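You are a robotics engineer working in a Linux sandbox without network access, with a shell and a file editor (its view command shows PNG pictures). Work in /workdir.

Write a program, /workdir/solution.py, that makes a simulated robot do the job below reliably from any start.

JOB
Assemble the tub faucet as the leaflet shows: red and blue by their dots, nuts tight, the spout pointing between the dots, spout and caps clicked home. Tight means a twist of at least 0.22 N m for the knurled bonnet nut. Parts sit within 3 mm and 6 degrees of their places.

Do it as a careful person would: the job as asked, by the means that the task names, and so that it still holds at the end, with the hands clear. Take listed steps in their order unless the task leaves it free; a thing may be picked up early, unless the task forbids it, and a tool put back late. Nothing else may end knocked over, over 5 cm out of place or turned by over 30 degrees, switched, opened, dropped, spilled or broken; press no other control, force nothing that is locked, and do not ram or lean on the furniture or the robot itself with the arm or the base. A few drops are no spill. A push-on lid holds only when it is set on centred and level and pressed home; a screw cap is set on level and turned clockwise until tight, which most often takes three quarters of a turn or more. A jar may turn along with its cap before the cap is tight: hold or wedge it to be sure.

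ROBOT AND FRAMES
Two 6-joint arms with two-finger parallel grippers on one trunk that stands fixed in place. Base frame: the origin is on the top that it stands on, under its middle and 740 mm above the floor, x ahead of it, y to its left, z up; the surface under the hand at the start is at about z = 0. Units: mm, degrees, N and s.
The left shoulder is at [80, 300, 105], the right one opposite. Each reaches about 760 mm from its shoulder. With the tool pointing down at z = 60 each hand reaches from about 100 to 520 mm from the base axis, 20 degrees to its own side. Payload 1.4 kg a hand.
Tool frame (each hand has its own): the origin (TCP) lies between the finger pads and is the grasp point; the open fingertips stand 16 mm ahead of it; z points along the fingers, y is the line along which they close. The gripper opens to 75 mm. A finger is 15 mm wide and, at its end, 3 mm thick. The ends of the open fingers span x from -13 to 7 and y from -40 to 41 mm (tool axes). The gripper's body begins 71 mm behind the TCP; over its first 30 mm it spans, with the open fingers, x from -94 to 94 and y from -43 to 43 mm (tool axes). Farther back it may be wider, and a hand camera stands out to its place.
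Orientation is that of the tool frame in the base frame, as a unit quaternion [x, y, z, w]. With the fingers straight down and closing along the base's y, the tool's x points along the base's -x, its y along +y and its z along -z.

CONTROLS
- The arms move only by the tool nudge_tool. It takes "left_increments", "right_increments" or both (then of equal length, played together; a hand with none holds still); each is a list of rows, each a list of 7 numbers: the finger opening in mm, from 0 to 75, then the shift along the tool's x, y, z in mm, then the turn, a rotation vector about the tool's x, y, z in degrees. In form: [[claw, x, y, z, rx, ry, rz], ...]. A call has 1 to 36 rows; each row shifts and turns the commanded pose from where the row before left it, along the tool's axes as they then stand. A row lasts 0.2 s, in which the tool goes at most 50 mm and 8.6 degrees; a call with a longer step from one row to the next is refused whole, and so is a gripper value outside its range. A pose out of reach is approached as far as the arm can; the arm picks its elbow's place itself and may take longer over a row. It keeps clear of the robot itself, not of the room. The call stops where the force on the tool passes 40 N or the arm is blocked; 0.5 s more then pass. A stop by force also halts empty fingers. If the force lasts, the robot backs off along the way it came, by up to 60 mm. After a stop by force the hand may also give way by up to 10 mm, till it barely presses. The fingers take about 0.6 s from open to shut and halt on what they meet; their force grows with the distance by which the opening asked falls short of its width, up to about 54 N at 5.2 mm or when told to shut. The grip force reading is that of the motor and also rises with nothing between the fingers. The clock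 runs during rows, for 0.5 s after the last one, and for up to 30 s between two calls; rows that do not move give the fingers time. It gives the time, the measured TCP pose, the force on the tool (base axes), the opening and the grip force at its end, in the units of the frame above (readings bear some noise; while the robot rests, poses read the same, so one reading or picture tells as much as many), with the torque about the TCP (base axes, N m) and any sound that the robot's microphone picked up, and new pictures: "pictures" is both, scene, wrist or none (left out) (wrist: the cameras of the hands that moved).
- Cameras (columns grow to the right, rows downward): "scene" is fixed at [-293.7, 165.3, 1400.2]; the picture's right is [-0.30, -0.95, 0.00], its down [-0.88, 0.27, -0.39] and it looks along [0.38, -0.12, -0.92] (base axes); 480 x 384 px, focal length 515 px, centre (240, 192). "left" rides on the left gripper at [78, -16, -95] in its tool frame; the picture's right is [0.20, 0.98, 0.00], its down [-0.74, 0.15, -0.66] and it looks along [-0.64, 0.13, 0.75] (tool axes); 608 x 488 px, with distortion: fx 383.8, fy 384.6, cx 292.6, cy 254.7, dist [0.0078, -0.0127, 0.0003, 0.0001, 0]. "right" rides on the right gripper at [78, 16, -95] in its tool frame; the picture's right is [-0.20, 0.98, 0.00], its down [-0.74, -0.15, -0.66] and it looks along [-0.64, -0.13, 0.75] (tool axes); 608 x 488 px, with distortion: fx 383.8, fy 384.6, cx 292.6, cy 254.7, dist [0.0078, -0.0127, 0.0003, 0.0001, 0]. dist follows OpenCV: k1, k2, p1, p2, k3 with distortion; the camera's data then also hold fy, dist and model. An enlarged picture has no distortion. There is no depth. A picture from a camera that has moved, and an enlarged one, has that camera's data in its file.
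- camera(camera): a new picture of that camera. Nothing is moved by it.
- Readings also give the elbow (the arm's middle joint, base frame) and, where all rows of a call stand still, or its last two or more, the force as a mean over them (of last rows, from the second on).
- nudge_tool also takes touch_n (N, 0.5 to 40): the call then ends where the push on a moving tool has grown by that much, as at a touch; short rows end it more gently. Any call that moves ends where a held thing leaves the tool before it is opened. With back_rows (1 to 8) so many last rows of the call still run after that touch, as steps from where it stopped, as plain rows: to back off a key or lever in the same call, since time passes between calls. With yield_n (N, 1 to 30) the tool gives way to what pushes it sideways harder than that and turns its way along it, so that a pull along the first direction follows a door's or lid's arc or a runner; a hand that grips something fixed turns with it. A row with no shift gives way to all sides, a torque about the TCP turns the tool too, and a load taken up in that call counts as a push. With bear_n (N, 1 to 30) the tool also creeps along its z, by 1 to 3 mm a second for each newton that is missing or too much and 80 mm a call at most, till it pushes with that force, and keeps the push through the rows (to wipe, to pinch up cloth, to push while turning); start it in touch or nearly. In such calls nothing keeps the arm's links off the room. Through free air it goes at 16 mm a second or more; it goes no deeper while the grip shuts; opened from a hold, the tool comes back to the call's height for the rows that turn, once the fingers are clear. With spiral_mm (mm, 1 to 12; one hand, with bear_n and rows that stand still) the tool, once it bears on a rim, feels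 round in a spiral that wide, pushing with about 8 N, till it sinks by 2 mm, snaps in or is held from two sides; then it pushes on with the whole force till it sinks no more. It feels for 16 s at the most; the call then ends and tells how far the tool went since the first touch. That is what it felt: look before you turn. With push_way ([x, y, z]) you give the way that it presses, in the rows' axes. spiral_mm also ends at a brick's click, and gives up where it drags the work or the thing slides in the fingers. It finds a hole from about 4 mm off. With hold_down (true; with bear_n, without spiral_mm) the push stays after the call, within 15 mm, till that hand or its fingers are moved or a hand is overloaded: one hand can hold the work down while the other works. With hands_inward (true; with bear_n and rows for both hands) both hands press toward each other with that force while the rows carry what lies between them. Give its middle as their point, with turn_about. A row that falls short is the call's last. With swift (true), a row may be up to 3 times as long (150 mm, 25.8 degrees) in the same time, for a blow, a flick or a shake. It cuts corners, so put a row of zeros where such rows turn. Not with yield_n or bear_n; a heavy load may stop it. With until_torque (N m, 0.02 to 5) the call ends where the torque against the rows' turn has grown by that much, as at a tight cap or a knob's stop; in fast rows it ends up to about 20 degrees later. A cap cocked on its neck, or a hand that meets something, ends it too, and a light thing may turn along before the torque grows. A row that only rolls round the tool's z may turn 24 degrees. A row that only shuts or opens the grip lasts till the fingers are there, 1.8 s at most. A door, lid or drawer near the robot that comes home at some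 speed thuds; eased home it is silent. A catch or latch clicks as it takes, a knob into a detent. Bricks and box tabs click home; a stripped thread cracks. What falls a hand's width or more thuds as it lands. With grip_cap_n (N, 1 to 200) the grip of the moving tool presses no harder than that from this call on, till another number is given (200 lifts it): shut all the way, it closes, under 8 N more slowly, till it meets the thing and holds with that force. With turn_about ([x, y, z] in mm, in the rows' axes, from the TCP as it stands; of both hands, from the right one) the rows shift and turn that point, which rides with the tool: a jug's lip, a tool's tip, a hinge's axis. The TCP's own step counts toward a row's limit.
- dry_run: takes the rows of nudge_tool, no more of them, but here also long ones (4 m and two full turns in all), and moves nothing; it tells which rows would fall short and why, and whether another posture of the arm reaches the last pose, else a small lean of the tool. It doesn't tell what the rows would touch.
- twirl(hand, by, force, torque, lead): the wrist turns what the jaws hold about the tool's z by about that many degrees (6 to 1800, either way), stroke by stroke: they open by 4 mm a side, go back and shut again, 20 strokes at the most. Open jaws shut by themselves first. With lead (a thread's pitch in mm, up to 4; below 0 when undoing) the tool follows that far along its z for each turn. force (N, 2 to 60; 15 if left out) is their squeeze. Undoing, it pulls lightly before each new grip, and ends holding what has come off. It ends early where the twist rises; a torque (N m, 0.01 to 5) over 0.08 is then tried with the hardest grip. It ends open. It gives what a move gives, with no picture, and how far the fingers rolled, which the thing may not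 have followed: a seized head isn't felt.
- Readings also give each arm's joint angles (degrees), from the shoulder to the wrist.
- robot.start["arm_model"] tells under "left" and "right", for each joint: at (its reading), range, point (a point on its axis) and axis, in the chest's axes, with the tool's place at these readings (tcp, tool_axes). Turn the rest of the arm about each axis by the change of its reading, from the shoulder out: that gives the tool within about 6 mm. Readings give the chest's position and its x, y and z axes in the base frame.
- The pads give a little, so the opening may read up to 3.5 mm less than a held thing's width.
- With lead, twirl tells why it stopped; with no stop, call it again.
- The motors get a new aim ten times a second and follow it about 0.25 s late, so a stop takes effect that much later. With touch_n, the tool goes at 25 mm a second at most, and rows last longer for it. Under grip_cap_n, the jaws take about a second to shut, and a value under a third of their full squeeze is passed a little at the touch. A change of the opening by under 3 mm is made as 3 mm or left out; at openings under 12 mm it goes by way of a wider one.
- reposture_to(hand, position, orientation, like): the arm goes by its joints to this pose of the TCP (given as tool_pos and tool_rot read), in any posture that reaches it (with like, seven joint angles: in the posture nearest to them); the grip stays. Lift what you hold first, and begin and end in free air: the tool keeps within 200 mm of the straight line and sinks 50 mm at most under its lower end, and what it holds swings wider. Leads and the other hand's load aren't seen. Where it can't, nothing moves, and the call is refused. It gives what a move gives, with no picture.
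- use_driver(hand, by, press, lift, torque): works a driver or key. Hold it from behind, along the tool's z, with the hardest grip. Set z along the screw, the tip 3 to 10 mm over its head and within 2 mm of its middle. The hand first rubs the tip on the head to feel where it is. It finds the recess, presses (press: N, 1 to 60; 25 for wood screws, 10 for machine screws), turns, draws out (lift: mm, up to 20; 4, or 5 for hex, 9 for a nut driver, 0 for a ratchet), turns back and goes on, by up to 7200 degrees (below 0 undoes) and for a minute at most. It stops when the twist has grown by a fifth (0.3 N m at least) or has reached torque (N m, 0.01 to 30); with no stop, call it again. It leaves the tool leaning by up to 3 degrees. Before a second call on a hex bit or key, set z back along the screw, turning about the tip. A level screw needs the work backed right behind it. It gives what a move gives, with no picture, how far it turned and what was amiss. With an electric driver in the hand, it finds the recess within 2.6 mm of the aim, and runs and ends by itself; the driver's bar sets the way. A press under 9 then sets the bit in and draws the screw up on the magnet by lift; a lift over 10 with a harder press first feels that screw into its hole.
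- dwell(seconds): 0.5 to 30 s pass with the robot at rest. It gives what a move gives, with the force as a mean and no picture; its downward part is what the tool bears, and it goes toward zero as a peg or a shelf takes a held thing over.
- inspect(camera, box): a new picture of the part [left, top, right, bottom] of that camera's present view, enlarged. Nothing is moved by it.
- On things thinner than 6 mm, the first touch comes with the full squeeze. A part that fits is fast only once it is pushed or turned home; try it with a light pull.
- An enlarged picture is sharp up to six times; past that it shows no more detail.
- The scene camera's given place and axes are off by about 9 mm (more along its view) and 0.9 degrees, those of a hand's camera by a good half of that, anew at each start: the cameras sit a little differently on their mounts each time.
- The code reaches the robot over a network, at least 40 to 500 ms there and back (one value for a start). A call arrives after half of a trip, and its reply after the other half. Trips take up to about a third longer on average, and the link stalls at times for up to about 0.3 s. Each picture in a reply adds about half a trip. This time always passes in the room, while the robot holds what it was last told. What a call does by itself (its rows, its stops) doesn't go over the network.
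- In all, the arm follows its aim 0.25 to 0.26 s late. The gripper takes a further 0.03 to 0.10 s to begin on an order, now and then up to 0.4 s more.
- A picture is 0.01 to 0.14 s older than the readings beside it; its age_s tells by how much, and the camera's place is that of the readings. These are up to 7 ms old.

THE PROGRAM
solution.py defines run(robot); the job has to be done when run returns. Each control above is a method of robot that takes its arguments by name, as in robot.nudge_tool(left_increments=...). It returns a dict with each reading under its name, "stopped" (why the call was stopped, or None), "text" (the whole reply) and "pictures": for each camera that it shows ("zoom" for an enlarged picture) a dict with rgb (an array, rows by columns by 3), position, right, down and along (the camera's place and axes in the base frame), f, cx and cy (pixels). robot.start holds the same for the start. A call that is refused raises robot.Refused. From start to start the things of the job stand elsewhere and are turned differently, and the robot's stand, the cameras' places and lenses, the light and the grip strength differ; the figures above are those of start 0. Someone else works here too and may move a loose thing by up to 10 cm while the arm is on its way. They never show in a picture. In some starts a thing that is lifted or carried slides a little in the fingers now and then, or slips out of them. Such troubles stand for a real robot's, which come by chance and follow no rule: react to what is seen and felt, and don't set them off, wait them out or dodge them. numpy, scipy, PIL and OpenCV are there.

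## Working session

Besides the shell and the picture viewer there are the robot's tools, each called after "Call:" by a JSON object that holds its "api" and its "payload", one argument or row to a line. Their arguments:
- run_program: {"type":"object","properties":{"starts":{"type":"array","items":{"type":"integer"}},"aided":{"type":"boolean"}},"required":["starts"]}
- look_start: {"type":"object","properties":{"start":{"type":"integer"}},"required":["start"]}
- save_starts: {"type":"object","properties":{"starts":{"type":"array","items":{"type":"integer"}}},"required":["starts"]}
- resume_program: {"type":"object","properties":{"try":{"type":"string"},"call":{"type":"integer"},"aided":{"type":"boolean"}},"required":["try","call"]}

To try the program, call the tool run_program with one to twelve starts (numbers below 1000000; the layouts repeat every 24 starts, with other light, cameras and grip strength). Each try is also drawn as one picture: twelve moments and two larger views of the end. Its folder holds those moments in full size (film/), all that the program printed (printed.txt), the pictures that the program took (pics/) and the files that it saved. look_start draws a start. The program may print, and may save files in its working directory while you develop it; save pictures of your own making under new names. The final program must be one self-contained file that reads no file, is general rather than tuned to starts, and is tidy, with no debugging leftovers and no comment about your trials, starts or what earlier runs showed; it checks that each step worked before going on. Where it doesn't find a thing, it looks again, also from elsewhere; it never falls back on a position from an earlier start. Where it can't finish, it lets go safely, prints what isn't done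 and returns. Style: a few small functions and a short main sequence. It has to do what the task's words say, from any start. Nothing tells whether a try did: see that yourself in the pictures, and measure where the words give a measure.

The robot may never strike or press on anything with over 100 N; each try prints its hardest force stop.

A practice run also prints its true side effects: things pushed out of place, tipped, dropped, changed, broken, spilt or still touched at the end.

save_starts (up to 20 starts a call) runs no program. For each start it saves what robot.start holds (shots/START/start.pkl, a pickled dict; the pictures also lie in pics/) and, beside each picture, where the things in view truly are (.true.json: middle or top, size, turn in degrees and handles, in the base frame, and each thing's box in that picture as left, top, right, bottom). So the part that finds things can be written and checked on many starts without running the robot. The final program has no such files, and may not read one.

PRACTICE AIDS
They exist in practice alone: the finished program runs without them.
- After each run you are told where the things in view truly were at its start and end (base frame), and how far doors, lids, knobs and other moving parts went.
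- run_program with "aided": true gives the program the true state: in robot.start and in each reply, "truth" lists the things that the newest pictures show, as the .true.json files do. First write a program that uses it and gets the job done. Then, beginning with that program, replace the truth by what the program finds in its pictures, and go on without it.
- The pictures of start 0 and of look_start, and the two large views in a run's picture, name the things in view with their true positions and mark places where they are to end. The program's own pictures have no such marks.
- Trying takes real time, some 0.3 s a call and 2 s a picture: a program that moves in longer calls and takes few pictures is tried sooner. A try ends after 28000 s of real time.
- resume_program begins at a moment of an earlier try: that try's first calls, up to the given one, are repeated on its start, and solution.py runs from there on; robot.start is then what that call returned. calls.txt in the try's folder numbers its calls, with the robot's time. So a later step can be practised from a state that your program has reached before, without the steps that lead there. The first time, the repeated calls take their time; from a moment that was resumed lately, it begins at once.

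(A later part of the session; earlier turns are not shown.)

View /workdir/tmp/a.png

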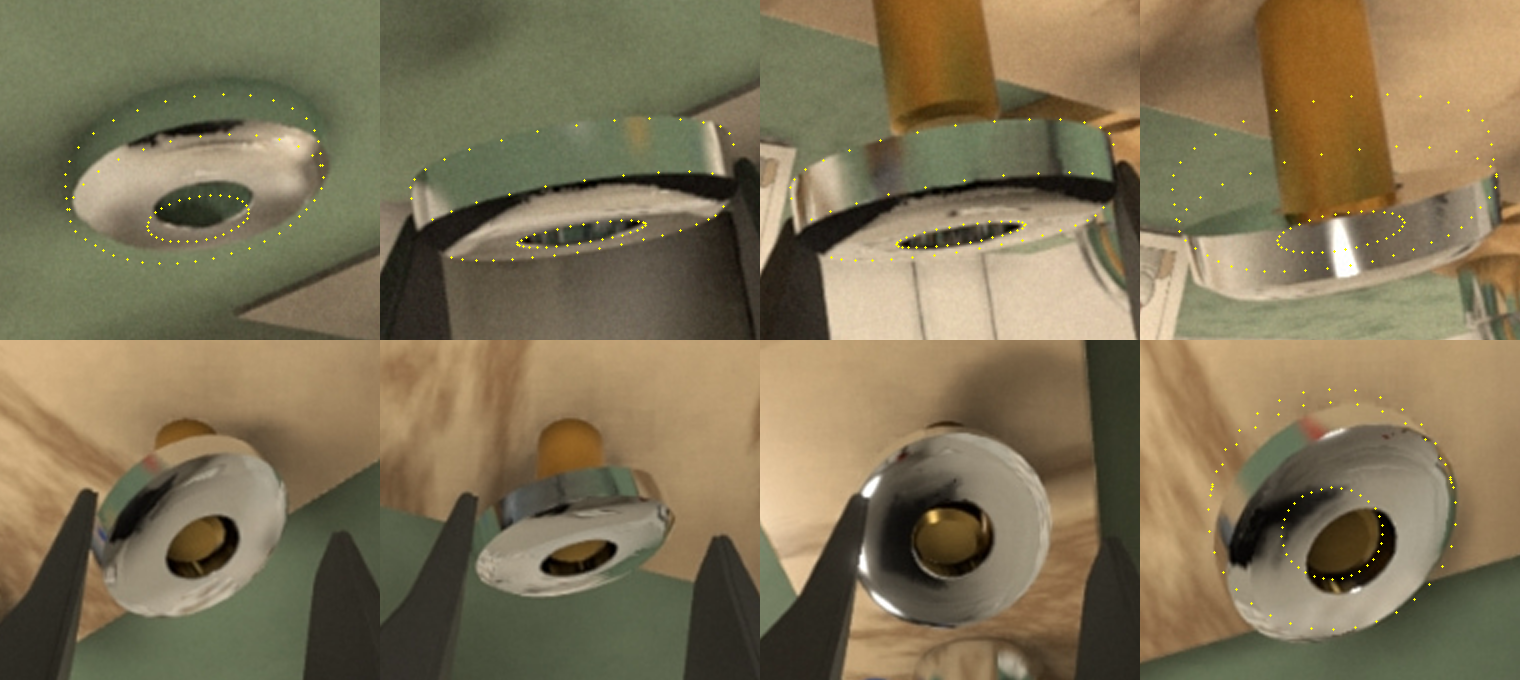

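```bash
cd /workdir && wc -l src/*.py && df -h . | tail -1
```

```text
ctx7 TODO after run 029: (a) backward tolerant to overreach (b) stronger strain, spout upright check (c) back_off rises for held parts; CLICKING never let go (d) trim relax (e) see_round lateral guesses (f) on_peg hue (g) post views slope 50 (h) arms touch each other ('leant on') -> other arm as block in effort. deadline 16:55
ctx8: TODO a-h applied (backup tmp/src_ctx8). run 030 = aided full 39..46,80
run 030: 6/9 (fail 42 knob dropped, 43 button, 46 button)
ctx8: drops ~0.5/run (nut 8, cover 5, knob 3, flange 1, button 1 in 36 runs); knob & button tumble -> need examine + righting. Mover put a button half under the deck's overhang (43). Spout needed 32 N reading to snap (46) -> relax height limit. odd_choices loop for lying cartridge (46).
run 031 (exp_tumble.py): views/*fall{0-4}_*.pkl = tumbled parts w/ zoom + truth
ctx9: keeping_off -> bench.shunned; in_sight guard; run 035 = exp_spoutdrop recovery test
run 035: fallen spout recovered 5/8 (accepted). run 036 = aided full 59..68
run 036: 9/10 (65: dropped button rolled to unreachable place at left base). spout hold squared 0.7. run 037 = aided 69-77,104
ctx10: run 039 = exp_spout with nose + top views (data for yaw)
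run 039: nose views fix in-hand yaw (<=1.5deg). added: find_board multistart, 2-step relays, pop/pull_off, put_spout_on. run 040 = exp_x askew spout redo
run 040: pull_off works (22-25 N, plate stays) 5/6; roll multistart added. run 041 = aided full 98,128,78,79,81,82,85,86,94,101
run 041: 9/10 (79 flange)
    14 src/00_head.py
   100 src/10_kin.py
   206 src/20_arm.py
   165 src/25_shapes.py
   105 src/30_survey.py
   258 src/35_find.py
   174 src/40_room.py
   177 src/45_plan.py
    97 src/50_moves.py
   112 src/60_hands.py
   219 src/65_search.py
   240 src/67_carry.py
   265 src/70_job.py
    58 src/80_main.py
  2190 total
/dev/vda        252G  7.0G   75G   9% /
```

```bash
cd /workdir && cat src/70_job.py src/80_main.py
```

```text
# ---------------------------------------------------------------- putting the parts on

# For each part: the height of its seat and of its peg's top, and how deep in the part the peg meets its hole.
FITS = {"cartridge": (50, RIM, 0), "nut": (62, 131, 17), "cover": (DECK, 131, 38), "knob": (87, 131, 0), "cap": (123, 131, 0),
        "flange": (DECK, POST_TOP, 0), "spout": (57, POST_TOP, 0), "button": (169, 177.5, 0)}
TIGHT, SLIDING, CLICKING = ("cartridge", "knob"), ("nut", "cover", "flange"), ("cap", "spout", "button")
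TRIES = ((0, 0), (2.5, 0), (-2.5, 0), (0, 2.5), (0, -2.5), (5, 0), (-5, 0), (3, 3), (-3, -3), (3, -3), (-3, 3))
ASIDE = np.vstack([np.zeros(3)] + [far * HEADINGS[::2, :3, 0] for far in (10, 20, 32, 45)])


def rise_to(thing):
    """How far above its seat a part is brought."""
    low, top, _ = FITS[thing.kind]
    return top - low + 16.0


def goal_of(bench, thing):
    low = FITS[thing.kind][0]
    if thing.kind == "button":
        return bench.spout.pose @ shift((*PIN, low - FITS["spout"][0]))
    return bench.plate.pose @ shift((bench.valves[thing.colour], 0, low) if thing.colour else (*POST, low))


def peg_of(thing):
    """The edges of what a part goes on, in the frame of the part's goal."""
    def above(kind, lowest):
        shape = SHAPES[kind] + np.r_[0, 0, FITS[kind][0], np.zeros(11)]
        return shape[shape[:, 2] > lowest]

    if thing.kind == "button":
        shape = above("spout", 163) - np.r_[PIN, np.zeros(12)]
        shape = shape[norm(shape[:, :2], axis=1) < 8]
    elif thing.kind in ("flange", "spout"):
        shape = post((0, 0))
    elif thing.kind == "cartridge":
        shape = valve((0, 0))
    else:
        shape = above("cartridge", {"nut": RIM, "cover": 80, "knob": 87, "cap": 123}[thing.kind])
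    return shape - np.r_[0, 0, FITS[thing.kind][0], np.zeros(11)]


def lookout(bench, arm, seat, peg):
    """The tool pose over a seat from which the camera sees the top of the peg past the held part."""
    (view,), thing = see_round(arm), arm.held
    poses = shift(ASIDE + rise_to(thing) * UP) @ seat @ inv(thing.hold)
    top = apply(seat, peg[peg[:, 2] > peg[:, 2].max() - 12, :3][::5])
    hidden = 1 - view.shows(view.project(apply(view.tcp @ inv(poses), np.vstack([top + 5 * UP, top])))).mean(1)
    costs = effort(arm, shift(-8 * UP) @ poses, 8, gap_for(thing), bench.blocks()) / 4 + norm(ASIDE, axis=1) / 10 + 25 * hidden
    return poses[costs.argmin()]


def hover(bench, arm, seat, peg):
    """Holds the part over its peg; returns pictures that show both."""
    thing = arm.held
    for _ in range(3):
        before = thing.hold
        go(bench, arm, shift(rise_to(thing) * UP) @ seat @ inv(before) if arm.holds_spout() else lookout(bench, arm, seat, peg))
        views = see_hold(bench, arm)
        if norm(step_between(before, thing.hold)[3:]) < 5:
            break
    return views


def sight(bench, arm, seat):
    """Returns the held part's seat as pictures of its peg show it; from one picture, the peg's height is taken as known."""
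    thing, peg, found = arm.held, peg_of(arm.held), []
    views, wobble = hover(bench, arm, seat, peg), 2.5 * (thing.kind == "nut")
    for x, y in ((0, 0), (4, 0), (-4, 0), (0, 4), (0, -4)):
        freedom = (2, 2, 2 if len(views) > 1 else 0.7, wobble, wobble, 0)
        pose, agreement = fit(peg, shift((x, y, 0)) @ seat, views, freedom, (4, 2.5, 1.5, 1, 0.7))
        found.append((rating(agreement) + 0.07 * (x == y == 0), pose))
    rated, seen = best(found)
    if rated < 0.2 and in_sight(peg, seat, views) > 15 and not thing.doubted:
        thing.doubted = bench.doubt = True
        raise Trouble(f"the peg for the {thing.name} is not seen")
    top = (0, 0, FITS[thing.kind][1] - FITS[thing.kind][0])
    return shift((apply(seen, top) - apply(seat, top)) * [1, 1, len(views) > 1] * (rated > 0.25)) @ seat


def height_over(arm, seat):
    return (arm.tcp() @ arm.held.hold)[2, 3] - seat[2, 3]


def depth_in(arm, seat):
    """How far the held part is on its peg; what the hand gives under its push is left out."""
    low, top, hollow = FITS[arm.held.kind]
    return top - low - hollow - height_over(arm, seat) - 0.12 * arm.force


def is_beside(arm, seat):
    """True if the held part's mouth is too far off the peg's axis to be on it."""
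    return not is_near(arm.tcp() @ arm.held.hold @ shift(FITS[arm.held.kind][2] * UP), seat, 7)


def enter(bench, arm, seat):
    """Tries to bring the held part onto its peg; True if it is well on it."""
    thing, (low, top, hollow) = arm.held, FITS[arm.held.kind]
    mouth, entry = apply(thing.hold, (0, 0, hollow)), top - low - hollow
    forces = (7, 12, 17, 22, 27) if thing.kind in TIGHT else (7,) if np.isfinite(leverage(thing, inv(thing.hold))) else ()

    def at(height):
        return shift(height * UP) @ seat @ inv(thing.hold)

    if height_over(arm, seat) > entry + 7:
        glide(arm, at(height_over(arm, seat)))
    glide(arm, at(entry + 5))
    trim(arm, at(entry + 3.5), mouth, 1.5)
    for depth in (1, 6) if forces else (1, 6, 8, 10):
        creep(arm, at(entry - depth), mouth)
    for force in forces:
        if depth_in(arm, seat) > 3.5 or thing.clicked or (force > 7 and depth_in(arm, seat) < 1):
            break
        bear(arm, at(height_over(arm, seat) - 1.5), mouth, -force * UP)
    if arm.force > 14 and not thing.clicked:
        bear(arm, at(height_over(arm, seat)), mouth, -6 * UP)
    if arm.holds_spout() and depth_in(arm, seat) > 3.5 and not thing.clicked:
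        see_hold(bench, arm)
    return thing.clicked or depth_in(arm, seat) > 3.5 and not is_beside(arm, seat)


def thread(bench, arm, seat):
    """Brings the held part onto its peg, feeling round for it if need be; returns the seat that it has found."""
    thing, seat = arm.held, sight(bench, arm, seat)
    ahead = unit((arm.tcp() @ arm.mount - seat)[:3, 3] * [1, 1, 0])
    for forth, aside in TRIES:
        tried = shift(forth * ahead + aside * np.cross(UP, ahead)) @ seat
        if enter(bench, arm, tried):
            return tried
        glide(arm, shift((depth_in(arm, tried) + 9) * UP) @ arm.tcp())
        see_hold(bench, arm)
    bench.doubt, thing.suspect = True, thing is not bench.spout
    raise Trouble(f"the {thing.name} does not go onto its peg")


def push_home(arm, seat):
    """Pushes the held part down its peg, ever harder where it sticks, till it clicks or stands firm on its seat."""
    thing, force, firm = arm.held, 6.0, 0
    mouth, pose = apply(thing.hold, (0, 0, FITS[thing.kind][2])), seat @ inv(thing.hold)
    way = unit(seat[:3, 3] - apply(pose, (2, 0, 6))) if thing.kind == "spout" else -UP
    if thing.kind in SLIDING:
        glide(arm, pose, 4)
    if thing.kind == "spout":
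        glide(arm, shift(min(5, height_over(arm, seat)) * UP) @ pose, 4)
        trim(arm, shift(height_over(arm, seat) * UP) @ pose, mouth)
    for count in range(40):
        before, wiggle = height_over(arm, seat), 4.0 * (force > 30) * spin(2, 135 * count)[:3, 0]
        bear(arm, shift((before - 1.5) * UP) @ pose, mouth, force * way + wiggle)
        height = height_over(arm, seat)
        firm += height < 2.5 and thing.kind not in CLICKING
        if thing.clicked or firm and (thing.kind in SLIDING or firm > 2 or height < -3):
            return
        stuck = firm or before - height < 1.0
        hardest = stuck and (arm.force > 34 or force > 50)
        if hardest and abs(height) < 5 and thing.kind not in CLICKING:
            return
        if hardest or is_beside(arm, seat) or height < -5 - 0.3 * arm.force:
            break
        force += 4.5 * bool(stuck)
    thing.suspect = True
    raise Trouble(f"the {thing.name} does not go home")


def on_peg(thing, goal, views):
    """How well the views show a part on its peg, and how far above its seat."""
    found = []
    for height in (0, 4, 8, 13, 20, 28, 36):
        pose, agreement = fit(thing.shape, shift(height * UP) @ goal, views, (2, 2, 1.5, 0, 0, 0), (3, 2, 1.5, 1))
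        rated = rating(agreement) * min(hue_match(thing, pose, views) / 0.3, 1)
        found.append((rated + 0.06 * (height == 0), pose[2, 3] - goal[2, 3]))
    return best(found)


def find_on_peg(bench, thing, goal):
    """Looks from the side whether a part has stayed on its peg."""
    thing.pose = thing.last if thing.pose is None else thing.pose
    rated, height = on_peg(thing, goal, look_at(bench, apply(goal, (0, 0, thing.height / 2)), 3, 230, 50))
    thing.pose, thing.mounted = shift(height * UP) @ goal, True
    if rated < 0.2:
        thing.lose(goal)


def put_on(bench, thing):
    """Puts a part on its peg and pushes it home; one that is on but not home is gripped anew."""
    goal, held = goal_of(bench, thing), any(arm.held for arm in bench.arms)
    if thing.clicked and thing.mounted:
        return
    if thing.mounted or thing.kind in KINDS and thing.pose is None and not held and thing.last is not None and is_near(thing.last, goal):
        find_on_peg(bench, thing, goal)
    again, seat = thing.mounted, goal
    if again and thing.kind not in CLICKING and thing.pose[2, 3] < goal[2, 3] + 2.2:
        return
    if again:
        arm, way, _ = choose(bench, thing, goal)
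        take(bench, arm, thing, way)
    else:
        arm, seat = fetch(bench, thing, goal)
        seat = thread(bench, arm, seat)
    if not thing.clicked:
        push_home(arm, seat)
    if not thing.clicked:
        check_hold(arm)
    thing.mounted = True
    let_go(arm, goal)
    if not thing.clicked and not again:
        rated, height = on_peg(thing, goal, [look(arm)])
        if rated < 0.2 or height > 3.5:
            raise Trouble(f"the {thing.name} is not seen on its seat")


def put_spout_on(bench, spout):
    """Puts the spout on, and looks from above which way it points; if that is wrong, it has to come off again."""
    put_on(bench, spout)
    goal = goal_of(bench, spout)
    views = look_at(bench, apply(goal, (*PIN, 100)), 3, 260)
    guesses = goal @ spin(2, np.arange(0, 360, 3.0))
    rated, pose = best([settle(spout, guess, views, (3, 2, 1.5, 1), (1.5, 1.5, 1, 0, 0, 2)) for guess in guesses])
    turn = step_between(goal, pose)[5] * (rated > 0.22)
    spout.pose, spout.mounted = goal @ spin(2, turn), abs(turn) < 5
    if not spout.mounted:
        raise Trouble("the spout does not point between the dots")


def stroke_for(bench, nut):
    """The arm and the tool poses, in clockwise order and 5 degrees apart, of the longest turn that the nut can be given."""
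    (poses, costs), found = grips(nut), []
    for arm in bench.arms:
        free = effort(arm, nut.pose @ poses, 12, gap_for(nut), bench.blocks()) < 11
        for row, first in zip(*np.nonzero(free & ~np.roll(free, -1, 1))):
            count = min(15, free[row, (first - np.arange(len(HEADINGS))) % len(HEADINGS)].argmin())
            found.append((count - 3 * costs[row], arm, nut.pose @ spin(2, -np.arange(0, 12 * count - 11, 5.0)) @ poses[row, first]))
    if not found:
        raise Trouble(f"no hand can turn the {nut.name}")
    return best(found)[1:]


def screw(arm, nut, poses):
    """Grips the nut and turns it through these poses; returns how far it went if it came to a stop, else None."""
    trim(arm, poses[0], apply(inv(poses[0]) @ nut.pose, (0, 0, HOLDS["nut"][1])), 1.0, 2)
    grip(arm, 0.0)
    if not is_gripped(arm, nut):
        raise Trouble(f"the fingers have missed the {nut.name}")
    for first in range(1, len(poses), 3):
        follow(arm, arm.joints_for(poses[first:first + 3]))
        nut.turned += 5 * len(poses[first:first + 3])
        if abs(arm.torque) > 0.32:
            return 5 * first


def tighten(bench, nut):
    """Turns a nut stroke by stroke, till it also stands against a fresh grip."""
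    (arm, stroke), stopped = stroke_for(bench, nut), False
    arm.opening = gap_for(nut)
    go(bench, arm, shift(12 * UP) @ stroke[0])
    glide(arm, stroke[0])
    while nut.turned < 2500:
        poses = shift(-min(nut.turned / 270, 4) * UP) @ stroke
        stop = screw(arm, nut, poses)
        relax(arm)
        grip(arm, gap_for(nut))
        if stopped and stop is not None and stop < 30:
            return glide(arm, shift(15 * UP) @ arm.tcp())
        stopped = stop is not None
        reached = norm(step_between(poses, arm.tcp())[:, 3:], axis=1).argmin()
        follow(arm, arm.joints_for(poses[reached::-1]))
    raise Trouble(f"the {nut.name} does not get tight")
# ---------------------------------------------------------------- the job


def back_off(bench, arm):
    """After a trouble: leaves a part that is on its peg there, and lifts the hand and what else it holds clear."""
    arm.resync()
    thing = arm.held
    rise = 30.0 * (clearance(arm, arm.q[None], hand_balls(arm.hand, arm.width), bench.blocks(), 40.0)[0] < 35)
    if thing and not thing.clicked and not is_gripped(arm, thing):
        thing.lose(arm.tcp() @ thing.hold)
        arm.held = None
    if arm.held:
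        goal, pose = goal_of(bench, thing), arm.tcp() @ thing.hold
        thing.mounted = thing.clicked or thing.kind not in CLICKING and is_near(pose, goal, 10) and depth_in(arm, goal) > 3.5
        if thing.mounted:
            return let_go(arm, shift(max(height_over(arm, goal), 0) * (not thing.clicked) * UP) @ goal)
        rise = rise_to(thing) - height_over(arm, goal) if is_near(pose, goal, 25) else max(rise, 60 - underside(thing, pose))
    elif arm.opening == 0:
        grip(arm, float(np.clip(arm.width + 20, 40, 75)))
    if rise > 0:
        glide(arm, shift(rise * UP) @ arm.tcp())


def attempt(bench, step, *things):
    """Tries a step till it has worked; False if it won't."""
    for count in range(7):
        try:
            if bench.doubt or count == 3 and step is not find_things:
                find_plate_again(bench)
            step(bench, *things)
            return True
        except (Trouble, bench.robot.Refused) as trouble:
            print("trouble:", trouble)
        for arm in bench.arms:
            with contextlib.suppress(Trouble, bench.robot.Refused):
                back_off(bench, arm)
    return False


def retire(bench):
    """Sets down what a hand still holds, and takes both hands clear."""
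    for arm in bench.arms:
        if arm.held:
            set_down(bench, arm, None)
    for arm in sorted(bench.arms, key=lambda arm: arm.tcp()[2, 3]):
        park(bench, arm)


def run(robot):
    bench = Bench(robot)
    steps = [("find the parts", find_things)]
    for thing in bench.parts:
        steps.append((f"put the {thing.name} on", put_spout_on if thing is bench.spout else put_on, thing))
        steps += [(f"tighten the {thing.name}", tighten, thing)] * (thing.kind == "nut")
    while steps and attempt(bench, *steps[0][1:]):
        steps.pop(0)
    attempt(bench, retire)
    print("Not done: " + ", ".join(step[0] for step in steps) if steps else "The faucet is assembled.")
```

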